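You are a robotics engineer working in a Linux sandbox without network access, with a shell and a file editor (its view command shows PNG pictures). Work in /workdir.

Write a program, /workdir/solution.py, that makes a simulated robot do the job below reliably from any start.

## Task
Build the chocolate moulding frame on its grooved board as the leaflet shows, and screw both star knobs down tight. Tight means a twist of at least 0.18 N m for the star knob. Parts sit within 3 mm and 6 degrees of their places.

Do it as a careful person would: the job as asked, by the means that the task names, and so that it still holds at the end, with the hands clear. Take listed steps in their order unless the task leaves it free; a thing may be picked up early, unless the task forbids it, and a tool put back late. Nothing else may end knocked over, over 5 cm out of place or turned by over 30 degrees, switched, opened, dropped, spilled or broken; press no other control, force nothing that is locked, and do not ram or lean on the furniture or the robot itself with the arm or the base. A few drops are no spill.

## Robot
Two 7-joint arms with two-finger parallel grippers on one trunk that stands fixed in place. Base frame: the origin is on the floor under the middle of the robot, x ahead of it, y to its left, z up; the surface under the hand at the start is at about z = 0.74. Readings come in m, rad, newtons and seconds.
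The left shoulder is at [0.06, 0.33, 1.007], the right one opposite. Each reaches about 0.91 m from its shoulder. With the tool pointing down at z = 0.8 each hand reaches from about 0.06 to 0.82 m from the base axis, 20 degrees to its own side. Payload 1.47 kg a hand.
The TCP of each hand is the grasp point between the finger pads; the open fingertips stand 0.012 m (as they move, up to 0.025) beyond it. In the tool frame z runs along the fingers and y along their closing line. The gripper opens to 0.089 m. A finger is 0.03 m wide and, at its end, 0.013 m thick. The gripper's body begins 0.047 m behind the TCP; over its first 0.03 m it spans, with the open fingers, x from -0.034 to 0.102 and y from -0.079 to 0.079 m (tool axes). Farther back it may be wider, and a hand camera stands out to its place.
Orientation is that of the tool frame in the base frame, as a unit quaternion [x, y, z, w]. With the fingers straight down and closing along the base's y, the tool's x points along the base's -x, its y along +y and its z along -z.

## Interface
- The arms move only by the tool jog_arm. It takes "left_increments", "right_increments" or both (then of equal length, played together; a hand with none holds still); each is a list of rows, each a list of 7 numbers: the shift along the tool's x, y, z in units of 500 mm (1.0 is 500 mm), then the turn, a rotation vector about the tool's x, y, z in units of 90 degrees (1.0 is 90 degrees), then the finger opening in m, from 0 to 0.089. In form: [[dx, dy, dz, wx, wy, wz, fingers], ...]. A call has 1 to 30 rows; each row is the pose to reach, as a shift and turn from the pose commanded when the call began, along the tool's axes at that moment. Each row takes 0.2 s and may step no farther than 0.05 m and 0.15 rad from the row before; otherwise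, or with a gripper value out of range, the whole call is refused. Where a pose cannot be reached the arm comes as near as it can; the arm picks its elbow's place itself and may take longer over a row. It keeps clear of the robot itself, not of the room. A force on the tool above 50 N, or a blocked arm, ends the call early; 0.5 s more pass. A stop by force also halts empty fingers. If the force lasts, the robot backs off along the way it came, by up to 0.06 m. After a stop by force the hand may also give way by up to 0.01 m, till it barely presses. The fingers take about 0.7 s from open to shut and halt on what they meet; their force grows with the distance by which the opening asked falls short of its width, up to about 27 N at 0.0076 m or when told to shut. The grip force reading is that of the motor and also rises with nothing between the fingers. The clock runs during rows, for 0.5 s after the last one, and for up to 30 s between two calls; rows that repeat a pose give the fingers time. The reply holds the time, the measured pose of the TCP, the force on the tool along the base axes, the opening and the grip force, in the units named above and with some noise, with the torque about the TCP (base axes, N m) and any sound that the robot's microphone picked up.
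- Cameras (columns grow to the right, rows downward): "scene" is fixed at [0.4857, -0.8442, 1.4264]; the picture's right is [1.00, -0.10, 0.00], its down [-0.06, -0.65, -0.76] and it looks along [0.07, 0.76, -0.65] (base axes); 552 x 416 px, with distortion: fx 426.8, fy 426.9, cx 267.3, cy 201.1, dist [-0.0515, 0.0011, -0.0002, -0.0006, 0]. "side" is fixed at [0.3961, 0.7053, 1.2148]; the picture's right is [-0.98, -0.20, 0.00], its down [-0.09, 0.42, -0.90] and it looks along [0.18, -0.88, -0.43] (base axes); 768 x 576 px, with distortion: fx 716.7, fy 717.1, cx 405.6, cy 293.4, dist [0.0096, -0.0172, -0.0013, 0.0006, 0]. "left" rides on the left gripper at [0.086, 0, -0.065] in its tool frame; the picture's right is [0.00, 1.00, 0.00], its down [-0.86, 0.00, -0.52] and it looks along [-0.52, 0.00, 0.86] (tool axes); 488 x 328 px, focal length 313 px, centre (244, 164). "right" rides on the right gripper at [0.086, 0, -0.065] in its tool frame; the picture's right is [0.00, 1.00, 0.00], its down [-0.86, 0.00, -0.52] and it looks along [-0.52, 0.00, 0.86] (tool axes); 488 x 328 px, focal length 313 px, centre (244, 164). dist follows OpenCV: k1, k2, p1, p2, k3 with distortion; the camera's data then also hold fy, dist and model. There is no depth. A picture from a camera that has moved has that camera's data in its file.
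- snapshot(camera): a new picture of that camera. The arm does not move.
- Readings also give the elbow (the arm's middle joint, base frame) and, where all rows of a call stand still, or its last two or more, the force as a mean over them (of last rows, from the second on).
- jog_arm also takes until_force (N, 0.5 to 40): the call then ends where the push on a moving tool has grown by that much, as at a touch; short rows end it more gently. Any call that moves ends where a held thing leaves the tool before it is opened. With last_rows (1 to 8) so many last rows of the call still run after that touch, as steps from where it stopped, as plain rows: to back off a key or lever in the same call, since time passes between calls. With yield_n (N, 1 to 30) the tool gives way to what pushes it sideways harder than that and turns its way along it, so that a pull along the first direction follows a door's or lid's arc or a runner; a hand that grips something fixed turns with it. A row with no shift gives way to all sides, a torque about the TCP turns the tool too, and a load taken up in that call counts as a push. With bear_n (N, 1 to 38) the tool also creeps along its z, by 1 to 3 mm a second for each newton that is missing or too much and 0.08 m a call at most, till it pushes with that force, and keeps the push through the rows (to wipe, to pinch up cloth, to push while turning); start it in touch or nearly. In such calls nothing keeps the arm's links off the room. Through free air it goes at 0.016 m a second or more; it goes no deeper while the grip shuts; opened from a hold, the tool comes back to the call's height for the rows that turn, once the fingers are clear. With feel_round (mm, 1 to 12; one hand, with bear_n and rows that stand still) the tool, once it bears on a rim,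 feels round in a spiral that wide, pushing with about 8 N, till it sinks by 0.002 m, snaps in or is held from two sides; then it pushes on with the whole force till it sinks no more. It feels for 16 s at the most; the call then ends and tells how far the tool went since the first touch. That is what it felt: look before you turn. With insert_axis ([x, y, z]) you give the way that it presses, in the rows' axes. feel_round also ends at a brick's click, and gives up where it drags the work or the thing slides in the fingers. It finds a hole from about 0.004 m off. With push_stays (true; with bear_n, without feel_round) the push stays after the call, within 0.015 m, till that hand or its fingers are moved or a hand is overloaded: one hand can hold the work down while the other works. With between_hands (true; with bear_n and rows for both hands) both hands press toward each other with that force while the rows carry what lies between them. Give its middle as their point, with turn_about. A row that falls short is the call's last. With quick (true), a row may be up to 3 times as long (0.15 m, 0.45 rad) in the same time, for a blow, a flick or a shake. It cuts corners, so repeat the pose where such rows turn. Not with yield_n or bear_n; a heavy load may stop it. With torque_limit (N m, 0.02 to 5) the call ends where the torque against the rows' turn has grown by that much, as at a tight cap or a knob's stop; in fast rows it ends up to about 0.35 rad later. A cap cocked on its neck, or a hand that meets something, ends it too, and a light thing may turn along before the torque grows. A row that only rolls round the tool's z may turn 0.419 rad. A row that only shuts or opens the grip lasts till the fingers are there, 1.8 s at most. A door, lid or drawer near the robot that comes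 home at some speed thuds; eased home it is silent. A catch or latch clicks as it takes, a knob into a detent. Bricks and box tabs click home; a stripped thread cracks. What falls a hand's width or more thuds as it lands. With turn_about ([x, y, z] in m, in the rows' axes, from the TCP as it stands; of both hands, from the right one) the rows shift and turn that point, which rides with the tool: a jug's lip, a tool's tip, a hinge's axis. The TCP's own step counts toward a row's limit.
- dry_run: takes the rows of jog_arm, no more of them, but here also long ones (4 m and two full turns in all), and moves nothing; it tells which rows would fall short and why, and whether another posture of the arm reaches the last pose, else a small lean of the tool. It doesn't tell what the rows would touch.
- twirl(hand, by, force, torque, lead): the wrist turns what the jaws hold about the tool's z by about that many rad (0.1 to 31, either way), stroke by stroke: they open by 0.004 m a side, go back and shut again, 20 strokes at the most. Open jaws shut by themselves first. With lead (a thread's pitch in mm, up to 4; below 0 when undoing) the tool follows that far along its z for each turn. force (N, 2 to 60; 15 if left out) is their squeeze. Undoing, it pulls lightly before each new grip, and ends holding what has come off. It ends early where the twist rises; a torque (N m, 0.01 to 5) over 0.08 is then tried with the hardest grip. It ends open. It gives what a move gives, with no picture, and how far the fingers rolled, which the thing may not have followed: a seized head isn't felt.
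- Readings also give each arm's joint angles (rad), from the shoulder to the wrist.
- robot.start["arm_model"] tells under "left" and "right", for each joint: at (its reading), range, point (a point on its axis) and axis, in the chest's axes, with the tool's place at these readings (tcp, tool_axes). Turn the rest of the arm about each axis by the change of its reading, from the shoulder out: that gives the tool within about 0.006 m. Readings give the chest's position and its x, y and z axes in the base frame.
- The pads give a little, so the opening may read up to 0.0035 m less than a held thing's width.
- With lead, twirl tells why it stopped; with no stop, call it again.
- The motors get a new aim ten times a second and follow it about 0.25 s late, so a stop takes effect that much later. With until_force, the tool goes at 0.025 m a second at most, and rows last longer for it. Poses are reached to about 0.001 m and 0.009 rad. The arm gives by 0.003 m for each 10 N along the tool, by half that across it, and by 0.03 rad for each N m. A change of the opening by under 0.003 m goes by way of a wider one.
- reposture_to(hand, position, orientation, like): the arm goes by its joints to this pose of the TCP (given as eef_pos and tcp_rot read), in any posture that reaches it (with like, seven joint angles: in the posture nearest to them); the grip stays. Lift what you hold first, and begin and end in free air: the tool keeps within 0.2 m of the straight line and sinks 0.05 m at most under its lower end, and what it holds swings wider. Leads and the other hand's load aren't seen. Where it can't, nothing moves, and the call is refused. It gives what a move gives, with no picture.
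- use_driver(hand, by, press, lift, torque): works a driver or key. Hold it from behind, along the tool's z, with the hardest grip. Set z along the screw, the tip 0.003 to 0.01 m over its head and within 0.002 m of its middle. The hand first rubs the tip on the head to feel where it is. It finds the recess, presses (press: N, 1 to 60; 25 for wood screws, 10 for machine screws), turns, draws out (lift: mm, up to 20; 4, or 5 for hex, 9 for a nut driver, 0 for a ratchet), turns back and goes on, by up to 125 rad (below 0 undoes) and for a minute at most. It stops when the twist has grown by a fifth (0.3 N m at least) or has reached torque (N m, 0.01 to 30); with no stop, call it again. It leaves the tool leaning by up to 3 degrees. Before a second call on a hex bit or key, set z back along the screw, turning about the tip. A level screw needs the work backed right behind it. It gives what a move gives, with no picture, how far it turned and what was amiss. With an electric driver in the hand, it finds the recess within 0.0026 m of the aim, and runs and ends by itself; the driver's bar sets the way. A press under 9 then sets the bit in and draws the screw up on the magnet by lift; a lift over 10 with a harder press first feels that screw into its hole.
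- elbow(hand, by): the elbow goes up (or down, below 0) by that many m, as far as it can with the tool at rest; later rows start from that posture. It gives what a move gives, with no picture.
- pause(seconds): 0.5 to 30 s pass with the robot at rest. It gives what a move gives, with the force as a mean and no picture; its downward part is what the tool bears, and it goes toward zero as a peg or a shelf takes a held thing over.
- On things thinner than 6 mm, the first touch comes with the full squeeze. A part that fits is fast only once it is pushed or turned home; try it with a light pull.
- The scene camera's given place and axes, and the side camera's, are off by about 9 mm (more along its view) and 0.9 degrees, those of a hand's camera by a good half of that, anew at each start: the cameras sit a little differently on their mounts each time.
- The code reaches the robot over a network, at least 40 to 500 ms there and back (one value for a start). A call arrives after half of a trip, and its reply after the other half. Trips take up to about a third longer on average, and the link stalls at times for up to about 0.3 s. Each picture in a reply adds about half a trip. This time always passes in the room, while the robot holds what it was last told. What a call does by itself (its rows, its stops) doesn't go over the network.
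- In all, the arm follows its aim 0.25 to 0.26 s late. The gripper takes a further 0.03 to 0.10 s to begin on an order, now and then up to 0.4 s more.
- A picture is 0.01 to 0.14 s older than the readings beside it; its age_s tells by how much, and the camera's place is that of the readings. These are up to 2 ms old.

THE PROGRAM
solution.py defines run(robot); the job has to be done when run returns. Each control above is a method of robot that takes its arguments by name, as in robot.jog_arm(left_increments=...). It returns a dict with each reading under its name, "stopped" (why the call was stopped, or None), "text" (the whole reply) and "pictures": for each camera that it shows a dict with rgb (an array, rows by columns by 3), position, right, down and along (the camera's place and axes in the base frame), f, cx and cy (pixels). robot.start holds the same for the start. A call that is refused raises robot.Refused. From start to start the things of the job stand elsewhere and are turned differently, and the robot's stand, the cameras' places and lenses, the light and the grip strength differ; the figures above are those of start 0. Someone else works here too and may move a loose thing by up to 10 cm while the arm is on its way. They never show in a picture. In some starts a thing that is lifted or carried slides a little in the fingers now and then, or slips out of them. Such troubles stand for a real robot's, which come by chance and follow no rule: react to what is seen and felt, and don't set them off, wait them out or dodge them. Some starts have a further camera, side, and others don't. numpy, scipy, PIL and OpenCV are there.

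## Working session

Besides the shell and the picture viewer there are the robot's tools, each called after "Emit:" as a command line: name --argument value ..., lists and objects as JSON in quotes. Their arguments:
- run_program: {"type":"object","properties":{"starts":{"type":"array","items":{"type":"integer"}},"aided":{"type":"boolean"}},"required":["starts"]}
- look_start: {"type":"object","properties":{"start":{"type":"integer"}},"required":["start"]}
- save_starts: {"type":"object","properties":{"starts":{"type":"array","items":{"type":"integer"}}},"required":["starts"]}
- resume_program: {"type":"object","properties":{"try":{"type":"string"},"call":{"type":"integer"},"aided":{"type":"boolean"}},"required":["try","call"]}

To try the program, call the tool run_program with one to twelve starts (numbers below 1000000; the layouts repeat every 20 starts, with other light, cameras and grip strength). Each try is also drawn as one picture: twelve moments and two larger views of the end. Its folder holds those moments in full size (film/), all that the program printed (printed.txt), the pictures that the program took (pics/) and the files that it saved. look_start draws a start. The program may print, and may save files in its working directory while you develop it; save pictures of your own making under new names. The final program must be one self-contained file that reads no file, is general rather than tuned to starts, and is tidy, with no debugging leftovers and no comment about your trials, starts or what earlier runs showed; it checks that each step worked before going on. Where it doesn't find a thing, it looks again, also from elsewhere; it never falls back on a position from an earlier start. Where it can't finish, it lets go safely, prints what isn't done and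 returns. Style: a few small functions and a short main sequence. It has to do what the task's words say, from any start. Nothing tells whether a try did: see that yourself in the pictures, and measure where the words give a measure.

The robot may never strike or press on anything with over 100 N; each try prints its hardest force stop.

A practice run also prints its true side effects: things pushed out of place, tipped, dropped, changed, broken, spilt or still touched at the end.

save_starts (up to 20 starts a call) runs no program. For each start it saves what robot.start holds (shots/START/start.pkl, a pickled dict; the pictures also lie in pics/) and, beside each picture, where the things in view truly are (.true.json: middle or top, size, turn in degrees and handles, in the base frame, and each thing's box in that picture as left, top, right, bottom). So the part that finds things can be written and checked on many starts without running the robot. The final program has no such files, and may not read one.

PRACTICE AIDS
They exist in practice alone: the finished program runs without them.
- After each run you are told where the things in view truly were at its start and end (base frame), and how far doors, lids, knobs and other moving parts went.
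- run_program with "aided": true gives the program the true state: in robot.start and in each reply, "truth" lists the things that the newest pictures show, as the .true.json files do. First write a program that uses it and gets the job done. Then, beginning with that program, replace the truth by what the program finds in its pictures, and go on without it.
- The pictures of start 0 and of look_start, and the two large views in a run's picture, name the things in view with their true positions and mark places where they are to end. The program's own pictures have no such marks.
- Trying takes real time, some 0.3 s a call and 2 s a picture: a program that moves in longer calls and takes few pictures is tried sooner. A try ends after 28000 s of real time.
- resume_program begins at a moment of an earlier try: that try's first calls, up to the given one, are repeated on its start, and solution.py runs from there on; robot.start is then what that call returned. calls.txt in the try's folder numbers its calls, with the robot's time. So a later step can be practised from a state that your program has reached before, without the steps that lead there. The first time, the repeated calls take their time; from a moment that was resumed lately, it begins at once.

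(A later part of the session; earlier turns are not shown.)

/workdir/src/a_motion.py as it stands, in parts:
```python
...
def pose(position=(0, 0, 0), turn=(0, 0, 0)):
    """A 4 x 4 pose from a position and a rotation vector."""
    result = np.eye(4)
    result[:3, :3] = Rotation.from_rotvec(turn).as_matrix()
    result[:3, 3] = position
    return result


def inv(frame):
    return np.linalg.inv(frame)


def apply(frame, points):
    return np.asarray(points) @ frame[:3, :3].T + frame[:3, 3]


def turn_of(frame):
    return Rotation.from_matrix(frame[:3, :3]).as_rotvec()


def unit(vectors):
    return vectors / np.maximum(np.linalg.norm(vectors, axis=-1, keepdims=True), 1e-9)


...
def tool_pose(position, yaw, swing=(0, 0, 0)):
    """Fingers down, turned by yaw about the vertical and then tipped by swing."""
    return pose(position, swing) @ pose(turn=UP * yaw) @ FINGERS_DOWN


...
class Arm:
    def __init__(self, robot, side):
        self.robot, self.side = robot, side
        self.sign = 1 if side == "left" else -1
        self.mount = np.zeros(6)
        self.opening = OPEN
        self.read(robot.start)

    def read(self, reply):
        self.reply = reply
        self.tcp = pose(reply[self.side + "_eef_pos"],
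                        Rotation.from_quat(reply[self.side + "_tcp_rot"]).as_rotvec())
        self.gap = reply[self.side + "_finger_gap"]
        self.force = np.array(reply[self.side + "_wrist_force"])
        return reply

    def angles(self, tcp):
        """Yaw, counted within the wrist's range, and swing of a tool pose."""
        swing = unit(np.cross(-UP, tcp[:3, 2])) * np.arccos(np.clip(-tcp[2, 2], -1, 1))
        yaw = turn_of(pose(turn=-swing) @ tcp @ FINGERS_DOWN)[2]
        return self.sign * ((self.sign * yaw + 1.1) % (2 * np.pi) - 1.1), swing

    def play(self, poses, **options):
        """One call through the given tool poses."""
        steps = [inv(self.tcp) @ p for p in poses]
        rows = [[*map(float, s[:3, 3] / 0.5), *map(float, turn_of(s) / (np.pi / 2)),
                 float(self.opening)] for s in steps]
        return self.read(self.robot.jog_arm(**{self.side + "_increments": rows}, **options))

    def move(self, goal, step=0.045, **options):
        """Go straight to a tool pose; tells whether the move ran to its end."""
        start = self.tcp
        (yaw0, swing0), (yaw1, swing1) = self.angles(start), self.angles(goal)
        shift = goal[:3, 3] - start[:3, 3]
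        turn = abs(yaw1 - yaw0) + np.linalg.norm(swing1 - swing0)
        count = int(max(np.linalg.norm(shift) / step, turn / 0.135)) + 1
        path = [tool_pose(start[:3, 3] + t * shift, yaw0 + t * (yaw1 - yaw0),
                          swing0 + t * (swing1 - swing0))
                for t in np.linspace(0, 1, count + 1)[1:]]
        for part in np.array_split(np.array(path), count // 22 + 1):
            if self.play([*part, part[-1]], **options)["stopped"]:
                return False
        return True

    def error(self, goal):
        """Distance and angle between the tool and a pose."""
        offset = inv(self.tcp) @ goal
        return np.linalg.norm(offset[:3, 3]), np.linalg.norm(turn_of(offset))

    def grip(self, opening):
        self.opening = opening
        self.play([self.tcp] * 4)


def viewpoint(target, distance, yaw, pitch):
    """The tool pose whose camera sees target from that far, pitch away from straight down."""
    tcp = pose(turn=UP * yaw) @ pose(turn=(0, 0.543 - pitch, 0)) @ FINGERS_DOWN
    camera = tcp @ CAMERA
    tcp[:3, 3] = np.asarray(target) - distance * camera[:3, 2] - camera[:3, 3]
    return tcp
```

Emit:
run_program --starts '[17]' --aided true

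```text
start 17: the program ran to its end; ended at 89 s after 66 calls; force stops 0; side effects: none; picture: runs/005_start17/film.png
truly, at the start (base frame, m): grooved board middle [0.564, -0.168, 0.778], turned -90.0 degrees; end slat middle [0.657, 0.166, 0.762], turned -5.0 degrees; cross slat middle [0.646, 0.046, 0.762], turned -5.0 degrees; cross slat middle [0.66, 0.206, 0.762], turned -5.0 degrees; cross slat middle [0.653, 0.126, 0.762], turned -5.0 degrees; end slat middle [0.65, 0.086, 0.762], turned -5.0 degrees; side rail middle [0.748, -0.158, 0.76], turned -89.0 degrees; dividing rail middle [0.79, -0.157, 0.76], turned -89.0 degrees; side rail middle [0.832, -0.156, 0.76], turned -89.0 degrees; clamp bar middle [0.612, -0.433, 0.75], turned 98.0 degrees; clamp bar middle [0.799, -0.516, 0.75], turned 95.0 degrees; star knob middle [0.708, -0.345, 0.752], turned 60.0 degrees; star knob middle [0.553, -0.541, 0.752], turned -167.0 degrees; cross slat holder middle [0.653, 0.126, 0.748], turned -95.0 degrees; grinding disc middle [0.547, -0.625, 0.754], turned -90.0 degrees
truly, at the end (base frame, m): grooved board middle [0.564, -0.168, 0.778], turned -90.0 degrees; end slat middle [0.657, 0.166, 0.762], turned -5.0 degrees; cross slat middle [0.646, 0.046, 0.762], turned -5.0 degrees; cross slat middle [0.66, 0.206, 0.762], turned -5.0 degrees; cross slat middle [0.653, 0.126, 0.762], turned -5.0 degrees; end slat middle [0.65, 0.086, 0.762], turned -5.0 degrees; side rail middle [0.748, -0.158, 0.76], turned -89.0 degrees; dividing rail middle [0.79, -0.157, 0.76], turned -89.0 degrees; side rail middle [0.832, -0.156, 0.76], turned -89.0 degrees; clamp bar middle [0.612, -0.433, 0.75], turned 98.0 degrees; clamp bar middle [0.799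, -0.516, 0.75], turned 95.0 degrees; star knob middle [0.708, -0.345, 0.752], turned 60.0 degrees; star knob middle [0.553, -0.541, 0.752], turned -167.0 degrees; long rail holder middle [0.79, -0.157, 0.748], turned 1.0 degrees; cross slat holder middle [0.653, 0.126, 0.748], turned -95.0 degrees; leaflet middle [0.984, -0.134, 0.873], turned -94.0 degrees
0.168, 0.899, -2.58]
z -20          [ 0.8  0.3 -0.1] [0. 0. 0.] [1.686, -0.037, -1.25, 2.321, -0.047, 0.833, -2.674]
0.5 [-2.5 -2.6 -2.3] [-3.8  2.4 -2.3]
0.5 [-0.5 -0.7  0.1] [-3.8  2.4 -2.3]
0.5 [-0.2  0.   0.3] [ 3.8 -2.4  5.6]
0.5 [0.4 1.  0.3] [ 3.8 -2.4 -2.3]
0.5 [0.1 0.1 0.4] [ 3.8 -2.4 -2.3]
0.5 [0.2 0.1 0.4] [ 3.8 -2.4 -2.3]
0.5 [1.7 0.3 0.7] [-1.4  1.4  0.9]
0.5 [ 0.5  0.8 -0.3] [0.  2.8 3.7]
0.5 [ 0.   0.  -0.3] [0.  2.8 3.7]
0.5 [ 0.   0.1 -0.3] [ 0.   2.8 -4.7]
0.5 [0.  0.1 0.6] [ 4.1 -7.1 -4.7]
0.5 [0.6 0.5 0.5] [-1.4  1.4 -1.9]
0.3 [-1.9 -1.6 -1.2] [6.6 5.4 1.7]
0.3 [-0.7 -1.2 -0.5] [-1.8  2.2  1.7]
0.3 [-0.3 -0.1 -0.3] [-1.8  2.2  1.7]
0.3 [-0.1 -0.3  0.8] [ 1.4 -6.2  3.6]
0.3 [1.3 0.  0.4] [-0.6 -6.   1.7]
0.3 [-0.2 -0.1  0. ] [-1.8  2.2  3.6]
0.3 [-2.1 -0.8 -0.3] [-0.1 -5.7 -7.6]
0.3 [-2.4 -0.7 -0.3] [-0.1 -5.7 -4.7]
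0.3 [-0.9 -0.2 -0.4] [-0.1 -5.7 -4.7]
0.3 [-0.9 -0.5 -0.3] [-2.8  0.   0.9]
0.3 [ 0.4 -0.2 -0.4] [-2.8  0.   0.9]
0.3 [-0.6  0.2 -0.2] [-2.8  0.   0.9]
```

```bash
cd /workdir; cut -c1-200 runs/005_start17/printed.txt | sed 's/ *$//'
```

```text
same           [ 0.5  2.6 -0.4] [0. 0. 0.] [1.679, -0.124, -1.222, 2.292, -0.15, 0.899, -2.59]
same           [ 0.5  2.6 -0.4] [0. 0. 0.] [1.679, -0.124, -1.222, 2.292, -0.15, 0.899, -2.59]
yaw 1          [ 0.2  1.5 -0.3] [ 0.  0. -1.] [1.676, -0.131, -1.22, 2.293, -0.157, 0.899, -2.587]
yaw 2          [-0.2  0.9 -0.3] [-0. -0. -2.] [1.67, -0.138, -1.216, 2.297, -0.164, 0.899, -2.581]
yaw 3          [ 0.6  0.1 -0.2] [ 0.  0. -3.] [1.672, -0.133, -1.22, 2.295, -0.159, 0.899, -2.587]
yaw 4          [ 0.5  0.  -0.2] [ 0.  0. -4.] [1.672, -0.133, -1.22, 2.295, -0.159, 0.899, -2.587]
yaw 6          [ 0.5  0.  -0.2] [0. 0. 2.] [1.67, -0.133, -1.218, 2.295, -0.159, 0.899, -2.58]
yaw 10         [ 0.2 -0.7 -0.4] [ 0.  0. -2.] [1.667, -0.14, -1.215, 2.297, -0.166, 0.899, -2.574]
yaw 9          [ 0.3 -0.7 -0.4] [ 0.  0. -1.] [1.667, -0.138, -1.215, 2.297, -0.166, 0.899, -2.574]
yaw 8          [ 0.3 -0.7 -0.4] [ 0.  0. -0.] [1.667, -0.138, -1.215, 2.297, -0.166, 0.899, -2.574]
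yaw 7          [-0.6 -0.1 -0.2] [0. 0. 1.] [1.663, -0.141, -1.21, 2.299, -0.169, 0.901, -2.569]
yaw 6          [-0.6 -0.1 -0.2] [0. 0. 2.] [1.665, -0.141, -1.21, 2.299, -0.169, 0.901, -2.569]
yaw 4          [-0.6 -0.1 -0.2] [0. 0. 4.] [1.665, -0.141, -1.21, 2.299, -0.169, 0.901, -2.569]
yaw 0          [-0.6 -0.1 -0.1] [0. 0. 0.] [1.665, -0.143, -1.211, 2.299, -0.171, 0.901, -2.578]
yaw -4         [-0.6 -0.1 -0.2] [-0.  0.  4.] [1.665, -0.143, -1.211, 2.299, -0.171, 0.901, -2.578]
x 0.3          [-0.3  0.6 -0.2] [0. 0. 0.] [1.669, -0.136, -1.215, 2.297, -0.164, 0.899, -2.583]
x 0.6          [ 0.1  0.2 -0.3] [0. 0. 0.] [1.67, -0.133, -1.218, 2.293, -0.159, 0.899, -2.588]
x 1            [-0.3  0.2 -0.3] [0. 0. 0.] [1.67, -0.133, -1.218, 2.295, -0.159, 0.899, -2.588]
x 2            [-0.5 -0.4  0. ] [0. 0. 0.] [1.672, -0.127, -1.222, 2.292, -0.154, 0.899, -2.594]
x 4            [-0.2  0.4  1.4] [0. 0. 0.] [1.677, -0.117, -1.229, 2.283, -0.14, 0.902, -2.604]
x 3.7          [0.  0.3 1.4] [0. 0. 0.] [1.677, -0.117, -1.229, 2.283, -0.141, 0.902, -2.604]
x 3.4          [0.1 0.1 0.3] [0. 0. 0.] [1.679, -0.113, -1.232, 2.285, -0.136, 0.899, -2.608]
x 3            [0.6 0.1 0.4] [0. 0. 0.] [1.679, -0.113, -1.232, 2.285, -0.136, 0.899, -2.608]
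x 2            [ 0.2 -0.1  0.4] [0. 0. 0.] [1.674, -0.124, -1.223, 2.29, -0.15, 0.901, -2.597]
x 0            [0.8 0.6 0.4] [-0.  0. -2.] [1.67, -0.131, -1.216, 2.293, -0.157, 0.901, -2.588]
z -1           [0.6 0.8 0.3] [0. 0. 0.] [1.672, -0.127, -1.218, 2.295, -0.154, 0.897, -2.59]
z -2           [-0.7  0.4  0.4] [0. 0. 0.] [1.667, -0.134, -1.213, 2.3, -0.162, 0.895, -2.583]
z -5           [-0.4 -0.9  0.5] [0. 0. 0.] [1.67, -0.124, -1.22, 2.306, -0.152, 0.885, -2.594]
z -10          [-0.1  0.3  0.2] [0. 0. 0.] [1.682, -0.096, -1.237, 2.311, -0.119, 0.867, -2.618]
z -20          [ 0.4  0.  -0.8] [0. 0. 0.] [1.696, -0.038, -1.26, 2.325, -0.049, 0.829, -2.672]
z -30          [-0.2 -1.3 -0.7] [0. 0. 0.] [1.695, 0.016, -1.265, 2.339, 0.021, 0.798, -2.726]
z -29          [ 0.1 -0.7 -0.4] [0. 0. 0.] [1.695, 0.009, -1.265, 2.337, 0.012, 0.801, -2.721]
z -28          [ 0.1 -0.3  0.3] [-0.  0. -2.] [1.696, 0.0, -1.264, 2.335, -0.002, 0.806, -2.709]
z -20          [0.  0.6 0.7] [0. 0. 0.] [1.691, -0.047, -1.253, 2.325, -0.059, 0.833, -2.663]
z 0            [-1.  0.  0.] [0. 0. 0.] [1.651, -0.14, -1.197, 2.3, -0.168, 0.899, -2.58]
z -20          [ 0.8  0.3 -0.1] [0. 0. 0.] [1.686, -0.037, -1.25, 2.321, -0.047, 0.833, -2.674]
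0.5 [-2.5 -2.6 -2.3] [-3.8  2.4 -2.3]
0.5 [-0.5 -0.7  0.1] [-3.8  2.4 -2.3]
0.5 [-0.2  0.   0.3] [ 3.8 -2.4  5.6]
0.5 [0.4 1.  0.3] [ 3.8 -2.4 -2.3]
0.5 [0.1 0.1 0.4] [ 3.8 -2.4 -2.3]
0.5 [0.2 0.1 0.4] [ 3.8 -2.4 -2.3]
0.5 [1.7 0.3 0.7] [-1.4  1.4  0.9]
0.5 [ 0.5  0.8 -0.3] [0.  2.8 3.7]
0.5 [ 0.   0.  -0.3] [0.  2.8 3.7]
0.5 [ 0.   0.1 -0.3] [ 0.   2.8 -4.7]
0.5 [0.  0.1 0.6] [ 4.1 -7.1 -4.7]
0.5 [0.6 0.5 0.5] [-1.4  1.4 -1.9]
0.3 [-1.9 -1.6 -1.2] [6.6 5.4 1.7]
0.3 [-0.7 -1.2 -0.5] [-1.8  2.2  1.7]
0.3 [-0.3 -0.1 -0.3] [-1.8  2.2  1.7]
0.3 [-0.1 -0.3  0.8] [ 1.4 -6.2  3.6]
0.3 [1.3 0.  0.4] [-0.6 -6.   1.7]
0.3 [-0.2 -0.1  0. ] [-1.8  2.2  3.6]
0.3 [-2.1 -0.8 -0.3] [-0.1 -5.7 -7.6]
0.3 [-2.4 -0.7 -0.3] [-0.1 -5.7 -4.7]
0.3 [-0.9 -0.2 -0.4] [-0.1 -5.7 -4.7]
0.3 [-0.9 -0.5 -0.3] [-2.8  0.   0.9]
0.3 [ 0.4 -0.2 -0.4] [-2.8  0.   0.9]
0.3 [-0.6  0.2 -0.2] [-2.8  0.   0.9]
```

```bash
cd /workdir
cat src/a_motion.py > solution.py; cat >> solution.py <<'E'
import pickle
def stretch(arm, tcp):
    d = tcp[:3,3] - 0.247*tcp[:3,2] - [0.06, 0.33*arm.sign, 1.007]
    ax = d @ tcp[:3,2]
    return np.hypot(ax, np.linalg.norm(d-ax*tcp[:3,2])-0.076)
def run(robot):
    L, R = Arm(robot, 'left'), Arm(robot, 'right')
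    log = []; truth = {}
    def park(a): a.move(tool_pose([0.25, 0.45*a.sign, 1.05], 0.8*a.sign))
    def look(a, *args):
        g = viewpoint(*args)
        while stretch(a, g) > 0.625:
            g[:2,3] += 0.01*unit(np.array([0.06,0.33*a.sign])-g[:2,3])
        a.move(g)
        r = robot.snapshot(camera=a.side)
        print(a.side, np.round(g[:3,3],3), np.round(a.error(g),4), a.reply['stopped'], a.reply[a.side+'_joint angles'])
        log.append((a.side, r['pictures'][a.side], a.tcp, a.gap))
        for t in r['truth']: truth[(t['name'],tuple(t['centre']))] = t
    B = [t for t in robot.start['truth'] if t['name']=='grooved board'][0]['centre']
    B = np.array([B[0],B[1],0.77])
    park(L)
    for a in (R, L):
        s = a.sign
        for x, y, pitch in [(0.38,0.42,0.1),(0.68,0.42,0.35),(0.68,0.14,0.35),(0.38,0.14,0.1)]:
            look(a, [x, s*y-0.02, 0.74], 0.39, 0.25*s if y>0.3 else 0, pitch)
        for dist, yaw, pitch in [(0.26,0,0.7),(0.3,1.57,0.1),(0.27,2.9,0.45),(0.25,4.4,0.75)]:
            look(a, B, dist, s*yaw, pitch)
        park(a)
    pickle.dump((log, list(truth.values())), open('log.pkl','wb'))
    print(' '*1500)
E
```

```text
(no output)
```

Emit:
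run_program --starts '[1,4,15,17]' --aided true

```text
start 1: the program crashed; ended at 18 s after 17 calls; force stops 0; side effects: none; picture: runs/006_start1/film.png
truly, at the start (base frame, m): grooved board middle [0.543, -0.17, 0.778], turned -89.0 degrees; end slat middle [0.575, 0.225, 0.755], turned 180.0 degrees; cross slat middle [0.553, 0.023, 0.762], turned -2.0 degrees; cross slat middle [0.557, 0.183, 0.762], turned -2.0 degrees; cross slat middle [0.555, 0.103, 0.762], turned -2.0 degrees; end slat middle [0.68, 0.105, 0.755], turned 91.0 degrees; side rail middle [0.682, -0.185, 0.76], turned -90.0 degrees; dividing rail middle [0.724, -0.185, 0.76], turned -90.0 degrees; side rail middle [0.803, -0.217, 0.747], turned 89.0 degrees; clamp bar middle [0.503, -0.518, 0.75], turned -81.0 degrees; clamp bar middle [0.57, -0.424, 0.75], turned -88.0 degrees; star knob middle [0.762, -0.413, 0.752], turned -15.0 degrees; star knob middle [0.435, -0.414, 0.752], turned -71.0 degrees; cross slat holder middle [0.555, 0.103, 0.748], turned -92.0 degrees; grinding disc middle [0.497, -0.625, 0.754], turned -90.0 degrees; splash hood middle [0.647, -0.625, 0.768], turned -90.0 degrees
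truly, at the end (base frame, m): grooved board middle [0.543, -0.17, 0.778], turned -89.0 degrees; end slat middle [0.575, 0.225, 0.755], turned 180.0 degrees; cross slat middle [0.553, 0.023, 0.762], turned -2.0 degrees; cross slat middle [0.557, 0.183, 0.762], turned -2.0 degrees; cross slat middle [0.555, 0.103, 0.762], turned -2.0 degrees; end slat middle [0.68, 0.105, 0.755], turned 91.0 degrees; side rail middle [0.682, -0.185, 0.76], turned -90.0 degrees; dividing rail middle [0.724, -0.185, 0.76], turned -90.0 degrees; side rail middle [0.803, -0.217, 0.747], turned 89.0 degrees; clamp bar middle [0.503, -0.518, 0.75], turned -81.0 degrees; clamp bar middle [0.57, -0.424, 0.75], turned -88.0 degrees; star knob middle [0.762, -0.413, 0.752], turned -15.0 degrees; star knob middle [0.435, -0.414, 0.752], turned -71.0 degrees; long rail holder middle [0.724, -0.185, 0.748], turned 0.0 degrees; cross slat holder middle [0.555, 0.103, 0.748], turned -92.0 degrees
right [ 0.391 -0.443  1.032] [0.0016 0.0049] None [-1.182, -0.086, 0.836, 1.892, 0.017, 1.745, 3.032]
right [ 0.62  -0.425  1.026] [0.0007 0.0098] None [-2.719, -0.787, 2.011, 1.072, 0.644, 1.838, 2.878]
right [ 0.618 -0.16   1.026] [0.0027 0.0074] None [-2.321, -0.885, 1.915, 0.955, 0.813, 1.911, 3.074]
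right [ 0.391 -0.16   1.032] [0.003 0.007] None [-1.456, -0.859, 1.278, 1.789, 0.702, 2.07, 2.866]
right [ 0.471 -0.17   0.918] [0.0022 0.0115] None [-1.239, -1.168, 1.292, 2.267, 1.147, 1.379, 2.723]
right [ 0.543 -0.19   0.973] [0.0656 1.1205] None [-1.634, -1.653, 1.068, 2.157, 1.543, 2.035, 3.063]
right [ 0.58  -0.161  0.94 ] [0.0892 2.3847] None [-1.634, -1.649, 1.068, 2.155, 1.543, 2.037, 3.06]
Traceback (most recent call last):
  File "solution.py", line 137, in run
    look(a, B, dist, s*yaw, pitch)
    ~~~~^^^^^^^^^^^^^^^^^^^^^^^^^^
  File "solution.py", line 124, in look
    a.move(g)
    ~~~~~~^^^
  File "solution.py", line 91, in move
    if self.play([*part, part[-1]], **options)["stopped"]:
       ~~~~~~~~~^^^^^^^^^^^^^^^^^^^^^^^^^^^^^^
  File "solution.py", line 78, in play
    return self.read(self.robot.jog_arm(**{self.side + "_increments": rows}, **options))
                     ~~~~~~~~~~~~~~~~~~^^^^^^^^^^^^^^^^^^^^^^^^^^^^^^^^^^^^^^^^^^^^^^^^
Refused: row 1 steps farther than a row can; nothing moved

start 4: the program ran to its end; ended at 83 s after 37 calls; force stops 0; side effects: none; picture: runs/006_start4/film.png
truly, at the start (base frame, m): grooved board middle [0.334, -0.043, 0.778], turned -89.0 degrees; end slat middle [0.385, 0.304, 0.762], turned -5.0 degrees; cross slat middle [0.375, 0.184, 0.762], turned -5.0 degrees; cross slat middle [0.389, 0.343, 0.762], turned -5.0 degrees; cross slat middle [0.382, 0.264, 0.762], turned -5.0 degrees; end slat middle [0.559, 0.222, 0.755], turned 98.0 degrees; side rail middle [0.482, -0.035, 0.76], turned -90.0 degrees; dividing rail middle [0.599, -0.009, 0.753], turned -91.0 degrees; side rail middle [0.566, -0.035, 0.76], turned -90.0 degrees; clamp bar middle [0.321, -0.242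, 0.75], turned -89.0 degrees; clamp bar middle [0.326, -0.339, 0.75], turned -81.0 degrees; star knob middle [0.473, -0.266, 0.752], turned -61.0 degrees; star knob middle [0.65, -0.295, 0.752], turned 78.0 degrees; cross slat holder middle [0.382, 0.264, 0.748], turned -95.0 degrees; long rail holder middle [0.524, -0.035, 0.748], turned 0.0 degrees; leaflet middle [0.75, 0.051, 0.873], turned -96.0 degrees
truly, at the end (base frame, m): grooved board middle [0.334, -0.043, 0.778], turned -89.0 degrees; end slat middle [0.385, 0.304, 0.762], turned -5.0 degrees; cross slat middle [0.375, 0.184, 0.762], turned -5.0 degrees; cross slat middle [0.389, 0.343, 0.762], turned -5.0 degrees; cross slat middle [0.382, 0.264, 0.762], turned -5.0 degrees; end slat middle [0.559, 0.222, 0.755], turned 98.0 degrees; side rail middle [0.482, -0.035, 0.76], turned -90.0 degrees; dividing rail middle [0.599, -0.009, 0.753], turned -91.0 degrees; side rail middle [0.566, -0.035, 0.76], turned -90.0 degrees; clamp bar middle [0.321, -0.242, 0.75], turned -89.0 degrees; clamp bar middle [0.326, -0.339, 0.75], turned -81.0 degrees; star knob middle [0.473, -0.266, 0.752], turned -61.0 degrees; star knob middle [0.65, -0.295, 0.752], turned 78.0 degrees; grinding disc middle [0.297, -0.475, 0.754], turned -90.0 degrees; bridge bar middle [0.327, -0.57, 0.749], turned -90.0 degrees; splash hood middle [0.447, -0.475, 0.768], turned -90.0 degrees
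t [ 0.371 -0.034  0.94 ] [0.0012 0.0029] None [1.292, -0.178, -0.49, 2.306, -0.168, 0.923, 0.66]
right [ 0.356 -0.112  0.907] [0.0011 0.0068] None [1.047, -0.346, -0.504, 2.559, 0.045, 0.831, 1.796]
left [0.391 0.403 1.032] [0.001  0.0064] None [0.869, -0.195, -1.004, 1.936, -0.101, 1.749, -2.979]
left [0.62  0.385 1.026] [0.0018 0.0077] None [2.412, -0.728, -2.065, 1.138, -0.536, 1.77, -2.681]
left [0.609 0.124 1.026] [0.0025 0.0057] None [2.957, -0.819, -2.072, 0.981, -0.585, 1.815, -2.484]
left [0.391 0.12  1.032] [0.0023 0.0116] None [2.222, -0.36, -1.576, 1.789, -0.086, 1.7, -2.436]
left [ 0.262 -0.043  0.918] [0.0026 0.0082] None [1.932, -0.197, -0.771, 2.356, -0.354, 0.895, -1.756]
left [ 0.334 -0.023  0.973] [0.0019 0.0037] None [1.651, -0.421, -0.803, 2.449, -0.016, 0.649, -0.721]
left [ 0.371 -0.052  0.94 ] [0.0012 0.0038] None [1.489, 0.061, -0.588, 2.08, -0.033, 0.939, 0.679]
left [0.356 0.026 0.907] [0.0016 0.005 ] None [1.428, -0.162, -0.696, 2.391, 0.126, 0.794, 1.908]

start 15: the program ran to its end; ended at 69 s after 37 calls; force stops 0; side effects: none; picture: runs/006_start15/film.png
truly, at the start (base frame, m): grooved board middle [0.47, -0.02, 0.778], turned -92.0 degrees; end slat middle [0.49, 0.316, 0.762], turned 5.0 degrees; cross slat middle [0.688, 0.144, 0.755], turned 11.0 degrees; cross slat middle [0.674, 0.273, 0.755], turned -91.0 degrees; cross slat middle [0.493, 0.276, 0.762], turned 5.0 degrees; end slat middle [0.497, 0.236, 0.762], turned 5.0 degrees; side rail middle [0.629, -0.093, 0.76], turned 99.0 degrees; dividing rail middle [0.674, -0.035, 0.76], turned -90.0 degrees; side rail middle [0.716, -0.035, 0.76], turned -90.0 degrees; clamp bar middle [0.471, -0.222, 0.75], turned -92.0 degrees; clamp bar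 middle [0.674, -0.277, 0.75], turned -95.0 degrees; star knob middle [0.765, -0.209, 0.752], turned -101.0 degrees; star knob middle [0.485, -0.333, 0.752], turned -122.0 degrees; cross slat holder middle [0.493, 0.276, 0.748], turned -85.0 degrees; long rail holder middle [0.674, -0.035, 0.748], turned 0.0 degrees; grinding disc middle [0.447, -0.475, 0.754], turned -90.0 degrees
truly, at the end (base frame, m): grooved board middle [0.47, -0.02, 0.778], turned -92.0 degrees; end slat middle [0.49, 0.316, 0.762], turned 5.0 degrees; cross slat middle [0.688, 0.144, 0.755], turned 11.0 degrees; cross slat middle [0.674, 0.273, 0.755], turned -91.0 degrees; cross slat middle [0.493, 0.276, 0.762], turned 5.0 degrees; end slat middle [0.497, 0.236, 0.762], turned 5.0 degrees; side rail middle [0.629, -0.093, 0.76], turned 99.0 degrees; dividing rail middle [0.674, -0.035, 0.76], turned -90.0 degrees; side rail middle [0.716, -0.035, 0.76], turned -90.0 degrees; clamp bar middle [0.471, -0.222, 0.75], turned -92.0 degrees; clamp bar middle [0.674, -0.277, 0.75], turned -95.0 degrees; star knob middle [0.765, -0.209, 0.752], turned -101.0 degrees; star knob middle [0.485, -0.333, 0.752], turned -122.0 degrees; grinding disc middle [0.447, -0.475, 0.754], turned -90.0 degrees; bridge bar middle [0.477, -0.57, 0.749], turned -90.0 degrees; wing nut middle [0.432, -0.635, 0.75], turned -90.0 degrees
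3]
right [ 0.507 -0.011  0.94 ] [0.0017 0.0036] None [2.838, -0.424, -2.063, 1.843, -0.48, 1.052, 0.709]
right [ 0.492 -0.089  0.907] [0.0009 0.005 ] None [2.632, -0.225, -2.159, 2.082, 0.024, 0.902, 1.705]
left [0.391 0.403 1.032] [0.001  0.0046] None [0.71, -0.155, -0.867, 1.936, -0.07, 1.745, -3.016]
left [0.62  0.385 1.026] [0.0005 0.0049] None [2.431, -0.719, -2.093, 1.133, -0.524, 1.773, -2.69]
left [0.609 0.124 1.026] [0.0012 0.0044] None [2.96, -0.827, -2.063, 0.963, -0.59, 1.827, -2.487]
left [0.391 0.12  1.032] [0.0021 0.0057] None [2.206, -0.34, -1.576, 1.803, -0.068, 1.689, -2.447]
left [ 0.398 -0.02   0.918] [0.0008 0.0053] None [2.136, 0.166, -1.325, 2.168, 0.063, 0.829, -2.361]
left [ 0.47  -0.     0.973] [0.0009 0.0127] None [1.901, 0.143, -1.396, 2.073, 0.675, 0.911, -1.433]
left [ 0.507 -0.029  0.94 ] [0.0012 0.0054] None [1.707, 0.78, -1.358, 1.703, 0.792, 1.239, -0.052]
left [0.492 0.049 0.907] [0.0013 0.0029] None [1.695, 0.852, -1.529, 1.93, 1.086, 1.396, 1.091]

start 17: the program crashed; ended at 57 s after 35 calls; force stops 0; side effects: none; picture: runs/006_start17/film.png
truly, at the start (base frame, m): grooved board middle [0.564, -0.168, 0.778], turned -90.0 degrees; end slat middle [0.657, 0.166, 0.762], turned -5.0 degrees; cross slat middle [0.646, 0.046, 0.762], turned -5.0 degrees; cross slat middle [0.66, 0.206, 0.762], turned -5.0 degrees; cross slat middle [0.653, 0.126, 0.762], turned -5.0 degrees; end slat middle [0.65, 0.086, 0.762], turned -5.0 degrees; side rail middle [0.748, -0.158, 0.76], turned -89.0 degrees; dividing rail middle [0.79, -0.157, 0.76], turned -89.0 degrees; side rail middle [0.832, -0.156, 0.76], turned -89.0 degrees; clamp bar middle [0.612, -0.433, 0.75], turned 98.0 degrees; clamp bar middle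 [0.799, -0.516, 0.75], turned 95.0 degrees; star knob middle [0.708, -0.345, 0.752], turned 60.0 degrees; star knob middle [0.553, -0.541, 0.752], turned -167.0 degrees; cross slat holder middle [0.653, 0.126, 0.748], turned -95.0 degrees; grinding disc middle [0.547, -0.625, 0.754], turned -90.0 degrees
truly, at the end (base frame, m): grooved board middle [0.564, -0.168, 0.778], turned -90.0 degrees; end slat middle [0.657, 0.166, 0.762], turned -5.0 degrees; cross slat middle [0.646, 0.046, 0.762], turned -5.0 degrees; cross slat middle [0.66, 0.206, 0.762], turned -5.0 degrees; cross slat middle [0.653, 0.126, 0.762], turned -5.0 degrees; end slat middle [0.65, 0.086, 0.762], turned -5.0 degrees; side rail middle [0.748, -0.158, 0.76], turned -89.0 degrees; dividing rail middle [0.79, -0.157, 0.76], turned -89.0 degrees; side rail middle [0.832, -0.156, 0.76], turned -89.0 degrees; clamp bar middle [0.612, -0.433, 0.75], turned 98.0 degrees; clamp bar middle [0.799, -0.516, 0.75], turned 95.0 degrees; star knob middle [0.708, -0.345, 0.752], turned 60.0 degrees; star knob middle [0.553, -0.541, 0.752], turned -167.0 degrees; long rail holder middle [0.79, -0.157, 0.748], turned 1.0 degrees; cross slat holder middle [0.653, 0.126, 0.748], turned -95.0 degrees; leaflet middle [0.984, -0.134, 0.873], turned -94.0 degrees
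.316, 1.878, -0.354, 1.841, -2.791]
right [ 0.62  -0.425  1.026] [0.002  0.0052] None [2.335, -0.829, -1.916, 1.086, -0.686, 1.845, -2.691]
right [ 0.618 -0.16   1.026] [0.0061 0.0052] None [2.857, -0.876, -1.92, 0.956, -0.703, 1.878, -2.51]
right [ 0.391 -0.16   1.032] [0.0045 0.0045] None [2.08, -0.614, -1.374, 1.859, -0.283, 1.745, -2.3]
right [ 0.492 -0.168  0.918] [0.0009 0.0082] None [1.923, -0.56, -1.412, 2.244, -0.773, 0.998, -2.206]
right [ 0.564 -0.188  0.973] [0.0006 0.0038] None [2.016, -0.567, -1.698, 1.936, -0.159, 1.007, -1.232]
right [ 0.601 -0.159  0.94 ] [0.001  0.0064] None [2.705, -0.391, -2.285, 1.791, -0.36, 1.018, 0.309]
right [ 0.586 -0.237  0.907] [0.0005 0.0041] None [2.615, -0.386, -2.431, 1.831, -0.052, 1.049, 1.433]
left [0.391 0.403 1.032] [0.0012 0.0022] None [0.403, -0.115, -0.593, 1.929, -0.03, 1.749, -3.061]
left [0.62  0.385 1.026] [0.0033 0.0035] None [2.421, -0.723, -2.082, 1.145, -0.529, 1.761, -2.684]
left [0.609 0.124 1.026] [0.0046 0.0067] None [2.944, -0.808, -2.072, 0.988, -0.572, 1.82, -2.496]
left [0.391 0.12  1.032] [0.0052 0.0079] None [2.225, -0.363, -1.581, 1.805, -0.086, 1.677, -2.428]
left [ 0.492 -0.168  0.918] [0.075  0.1293] None [3.06, -1.033, -1.637, 1.478, -1.056, 1.55, -1.761]
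left [ 0.564 -0.148  0.973] [0.0026 0.0036] None [3.051, -1.091, -1.74, 1.288, -0.874, 1.155, -0.461]
left [ 0.564 -0.143  0.94 ] [0.0301 1.2568] None [3.065, -1.178, -1.63, 1.251, -1.028, 1.264, -0.304]
Traceback (most recent call last):
  File "solution.py", line 137, in run
    look(a, B, dist, s*yaw, pitch)
    ~~~~^^^^^^^^^^^^^^^^^^^^^^^^^^
  File "solution.py", line 124, in look
    a.move(g)
    ~~~~~~^^^
  File "solution.py", line 91, in move
    if self.play([*part, part[-1]], **options)["stopped"]:
       ~~~~~~~~~^^^^^^^^^^^^^^^^^^^^^^^^^^^^^^
  File "solution.py", line 78, in play
    return self.read(self.robot.jog_arm(**{self.side + "_increments": rows}, **options))
                     ~~~~~~~~~~~~~~~~~~^^^^^^^^^^^^^^^^^^^^^^^^^^^^^^^^^^^^^^^^^^^^^^^^
Refused: row 1 steps farther than a row can; nothing moved
```

```bash
cd /workdir; ls runs; for r in runs/*_start17; do :; done; cut -c1-200 $r/printed.txt | sed 's/ *$//'
```

```text
002_start4
003_start4
004_start4
005_start17
006_start1
006_start15
006_start17
006_start4
right [ 0.391 -0.443  1.032] [0.001 0.004] None [1.292, -0.517, -1.316, 1.878, -0.354, 1.841, -2.791]
right [ 0.62  -0.425  1.026] [0.002  0.0052] None [2.335, -0.829, -1.916, 1.086, -0.686, 1.845, -2.691]
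right [ 0.618 -0.16   1.026] [0.0061 0.0052] None [2.857, -0.876, -1.92, 0.956, -0.703, 1.878, -2.51]
right [ 0.391 -0.16   1.032] [0.0045 0.0045] None [2.08, -0.614, -1.374, 1.859, -0.283, 1.745, -2.3]
right [ 0.492 -0.168  0.918] [0.0009 0.0082] None [1.923, -0.56, -1.412, 2.244, -0.773, 0.998, -2.206]
right [ 0.564 -0.188  0.973] [0.0006 0.0038] None [2.016, -0.567, -1.698, 1.936, -0.159, 1.007, -1.232]
right [ 0.601 -0.159  0.94 ] [0.001  0.0064] None [2.705, -0.391, -2.285, 1.791, -0.36, 1.018, 0.309]
right [ 0.586 -0.237  0.907] [0.0005 0.0041] None [2.615, -0.386, -2.431, 1.831, -0.052, 1.049, 1.433]
left [0.391 0.403 1.032] [0.0012 0.0022] None [0.403, -0.115, -0.593, 1.929, -0.03, 1.749, -3.061]
left [0.62  0.385 1.026] [0.0033 0.0035] None [2.421, -0.723, -2.082, 1.145, -0.529, 1.761, -2.684]
left [0.609 0.124 1.026] [0.0046 0.0067] None [2.944, -0.808, -2.072, 0.988, -0.572, 1.82, -2.496]
left [0.391 0.12  1.032] [0.0052 0.0079] None [2.225, -0.363, -1.581, 1.805, -0.086, 1.677, -2.428]
left [ 0.492 -0.168  0.918] [0.075  0.1293] None [3.06, -1.033, -1.637, 1.478, -1.056, 1.55, -1.761]
left [ 0.564 -0.148  0.973] [0.0026 0.0036] None [3.051, -1.091, -1.74, 1.288, -0.874, 1.155, -0.461]
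left [ 0.564 -0.143  0.94 ] [0.0301 1.2568] None [3.065, -1.178, -1.63, 1.251, -1.028, 1.264, -0.304]
Traceback (most recent call last):
  File "solution.py", line 137, in run
    look(a, B, dist, s*yaw, pitch)
    ~~~~^^^^^^^^^^^^^^^^^^^^^^^^^^
  File "solution.py", line 124, in look
    a.move(g)
    ~~~~~~^^^
  File "solution.py", line 91, in move
    if self.play([*part, part[-1]], **options)["stopped"]:
       ~~~~~~~~~^^^^^^^^^^^^^^^^^^^^^^^^^^^^^^
  File "solution.py", line 78, in play
    return self.read(self.robot.jog_arm(**{self.side + "_increments": rows}, **options))
                     ~~~~~~~~~~~~~~~~~~^^^^^^^^^^^^^^^^^^^^^^^^^^^^^^^^^^^^^^^^^^^^^^^^
Refused: row 1 steps farther than a row can; nothing moved
```

```bash
cd /workdir; cat > dev/kin.py <<'E'
import pickle,numpy as np,sys
exec(open('src/a_motion.py').read())
d=pickle.load(open('shots/0/start.pkl','rb'))
def fk(side,q):
    m=d['arm_model'][side]; T=pose((0,0,1.007)); pts=[]
    for a,p,ax,x in zip(m['at'],m['point'],m['axis'],q):
        pts.append(apply(T,p))
        T=T@pose(p,np.array(ax)*(x-a))@pose(-np.array(p))
    F=np.eye(4);F[:3,:3]=np.array(m['tool_axes']).T;F[:3,3]=m['tcp']
    return T@F,np.array(pts)
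def ik(side,g,q0):
    def r(q):
        e=inv(g)@fk(side,q)[0]
        return np.r_[e[:3,3],turn_of(e)*0.3,(q-q0)*0.002]
    o=least_squares(r,q0); return o.x,np.abs(o.fun[:6]).max()
if __name__=='__main__':
    for s in range(20):
        e=pickle.load(open(f'shots/{s}/start.pkl','rb')); print(s,e['left_joint angles'],e['right_joint angles'])
    for side,s in(('left',1),('right',-1)):
      for q0 in ([-1.2,0.5,1.3,2.0,-0.4,1.6,-2.0],[-1.5,0.6,1.5,2.2,-0.5,1.4,-2.0]):
        q,e=ik(side,tool_pose([0.33,0.42*s,1.05],1.0*s),np.array(q0)); print(side,np.round(q,2),e,np.round(fk(side,q)[1][3],3))
E
python3 dev/kin.py
```

```text
0 [0.443, 0.094, 0.216, 1.576, -0.021, 1.473, -2.48] [1.271, -0.792, -0.717, 2.213, -0.487, 1.58, -2.426]
1 [0.7, -0.155, 0.005, 1.841, 0.0, 1.456, -2.436] [-1.072, -0.38, 0.775, 1.997, 0.265, 1.428, 2.77]
2 [0.646, -0.194, 0.038, 1.983, 0.009, 1.351, -2.461] [-1.049, -0.312, 0.782, 2.086, 0.227, 1.288, 2.786]
3 [1.066, -0.417, -0.393, 2.077, -0.157, 1.454, -2.419] [1.391, -0.56, -0.784, 2.035, -0.386, 1.527, -2.435]
4 [0.899, -0.176, -0.389, 1.998, -0.068, 1.307, -2.608] [1.393, -0.613, -0.771, 2.03, -0.412, 1.58, -2.424]
5 [0.693, -0.23, -0.239, 2.11, -0.058, 1.255, -2.663] [1.197, -0.422, -1.011, 2.042, -0.365, 1.349, -2.829]
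6 [0.483, -0.093, 0.038, 1.946, 0.003, 1.288, -2.62] [1.264, -0.597, -1.094, 2.135, -0.539, 1.344, -2.759]
7 [-0.459, 0.328, 0.742, 1.658, -0.232, 1.246, -2.81] [1.421, -0.518, -0.815, 2.035, -0.37, 1.485, -2.431]
8 [0.677, -0.284, -0.258, 2.189, -0.077, 1.23, -2.686] [1.428, -0.464, -0.852, 2.101, -0.351, 1.372, -2.436]
9 [0.883, -0.293, -0.215, 1.99, -0.063, 1.44, -2.456] [1.367, -0.618, -0.763, 2.059, -0.412, 1.559, -2.431]
10 [0.674, -0.3, -0.246, 2.012, -0.073, 1.422, -2.693] [1.314, -0.726, -0.721, 2.119, -0.454, 1.606, -2.428]
11 [0.506, -0.026, 0.065, 1.859, 0.002, 1.309, -2.571] [1.3, -0.752, -0.703, 2.11, -0.461, 1.642, -2.429]
12 [0.632, -0.168, 0.061, 1.859, 0.01, 1.449, -2.45] [1.15, -0.518, -0.92, 2.117, -0.414, 1.375, -2.758]
13 [0.648, -0.19, 0.033, 1.888, 0.007, 1.442, -2.461] [1.274, -0.878, -0.674, 2.168, -0.506, 1.709, -2.416]
14 [1.011, -0.178, -0.485, 1.955, -0.084, 1.346, -2.588] [1.751, -0.698, -1.026, 1.92, -0.581, 1.623, -2.327]
15 [0.796, -0.138, -0.295, 2.103, -0.044, 1.171, -2.621] [1.292, -0.721, -0.724, 2.157, -0.452, 1.566, -2.435]
16 [0.503, -0.002, 0.079, 1.934, 0.0, 1.21, -2.56] [1.26, -0.846, -0.675, 2.168, -0.49, 1.681, -2.429]
17 [0.424, 0.115, 0.26, 1.648, -0.03, 1.382, -2.454] [1.211, -0.634, -0.963, 2.224, -0.522, 1.347, -2.665]
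18 [0.166, 0.384, 0.489, 1.52, -0.185, 1.285, -2.463] [-1.072, -0.419, 0.707, 2.042, 0.271, 1.431, 2.695]
19 [0.536, 0.194, 0.201, 1.478, -0.038, 1.473, -2.403] [-1.077, -0.702, 0.756, 2.262, 0.463, 1.445, 2.625]
left [-2.11  1.16  2.41  2.32 -0.68  1.8  -1.65] 2.2481939256635552e-05 [-0.041  0.565  1.159]
left [-2.2   1.1   2.42  2.32 -0.64  1.75 -1.71] 1.8123102610470565e-05 [-0.054  0.548  1.175]
right [-2.11  1.16  2.41  2.32 -0.68  1.8  -1.65] 2.2483384430241338e-05 [-0.041 -0.565  1.159]
right [-2.2   1.1   2.42  2.33 -0.64  1.75 -1.71] 1.8126081020114482e-05 [-0.054 -0.548  1.175]
```

```bash
cd /workdir; python3 - <<'E'
s=open('src/a_motion.py').read()
a=s.index('    def move(self'); b=s.index('    def error(self')
s=s[:a]+'''    def move(self, goal, step=0.045, **options):
        """Go straight toward a tool pose; False if something stopped the hand."""
        yaw, swing = self.angles(goal)
        for _ in range(3):
            start = self.tcp[:3, 3]
            yaw0, swing0 = self.angles(self.tcp)
            shift = goal[:3, 3] - start
            turn = abs(yaw - yaw0) + np.linalg.norm(swing - swing0)
            count = int(max(np.linalg.norm(shift) / step, turn / 0.135)) + 1
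            path = [tool_pose(start + t * shift, yaw0 + t * (yaw - yaw0), swing0 + t * (swing - swing0))
                    for t in np.linspace(0, 1, count + 1)[1:23]]
            if self.play(path + path[-1:], **options)["stopped"]:
                return False
            if count <= 22:
                break
        return True

    def heading(self, tcp):
        """Direction from the shoulder to the tool, positive to the arm's own side."""
        offset = tcp[:3, 3] - self.shoulder
        return self.sign * np.arctan2(offset[1], offset[0])

    def stretch(self, tcp):
        """The least distance from shoulder to wrist that a tool pose needs."""
        offset = tcp[:3, 3] - 0.247 * tcp[:3, 2] - self.shoulder
        along = offset @ tcp[:3, 2]
        return np.hypot(along, np.linalg.norm(offset - along * tcp[:3, 2]) - 0.076)

    def reposture(self, goal):
        """Go to a pose in free air with the elbow out, where all joints have room."""
        heading = self.heading(goal)
        wrist = self.sign * self.angles(goal)[0] - heading + 0.4 - np.pi
        like = [-1.0 - heading, 0.6, 1.2, 1.9, -0.5, 1.4, np.clip(wrist, -2.9, 2.9)]
        try:
            self.read(self.robot.reposture_to(
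                hand=self.side, position=goal[:3, 3].tolist(), like=[float(a) for a in like],
                orientation=Rotation.from_matrix(goal[:3, :3]).as_quat().tolist()))
        except self.robot.Refused as why:
            print("reposture refused", why)
            self.move(goal)

'''+s[b:]
s=s.replace("        self.mount =","        self.shoulder = np.array([0.06, 0.33 * self.sign, 1.007])\n        self.mount =")
open('src/a_motion.py','w').write(s)
E
cat src/a_motion.py > solution.py; cat >> solution.py <<'E'
import pickle
def run(robot):
    L, R = Arm(robot, 'left'), Arm(robot, 'right')
    log = []; truth = {}
    def home(a): return tool_pose([0.36, 0.45*a.sign, 1.05], 1.0*a.sign)
    def look(a, *args):
        g = viewpoint(*args)
        while a.stretch(g) > 0.625:
            g[:2,3] += 0.01*unit(a.shoulder[:2]-g[:2,3])
        a.move(g)
        r = robot.snapshot(camera=a.side)
        print(a.side, np.round(g[:3,3],3), np.round(a.error(g),4), a.reply['stopped'], a.reply[a.side+'_joint angles'], a.reply['time'])
        log.append((a.side, r['pictures'][a.side], a.tcp, a.gap))
        for t in r['truth']: truth[(t['name'],tuple(t['centre']))] = t
    B = [t for t in robot.start['truth'] if t['name']=='grooved board'][0]['centre']
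    B = np.array([B[0],B[1],0.77])
    for a in (L, R):
        a.reposture(home(a)); print(a.error(home(a)), a.reply[a.side+'_joint angles'], a.reply['time'])
    for a in (R, L):
        s = a.sign
        for x, y, pitch in [(0.38,0.42,0.1),(0.68,0.42,0.35),(0.68,0.14,0.35),(0.38,0.14,0.1)]:
            look(a, [x, s*y-0.02, 0.74], 0.39, 0.3*s if y>0.3 else 0, pitch)
        for dist, yaw, pitch in [(0.26,0,0.7),(0.3,1.57,0.1),(0.27,2.9,0.45),(0.25,4.0,0.75)]:
            look(a, B, dist, s*yaw, pitch)
        a.move(home(a))
    pickle.dump((log, list(truth.values())), open('log.pkl','wb'))
    print(' '*1500)
E
```

```text
(no output)
```

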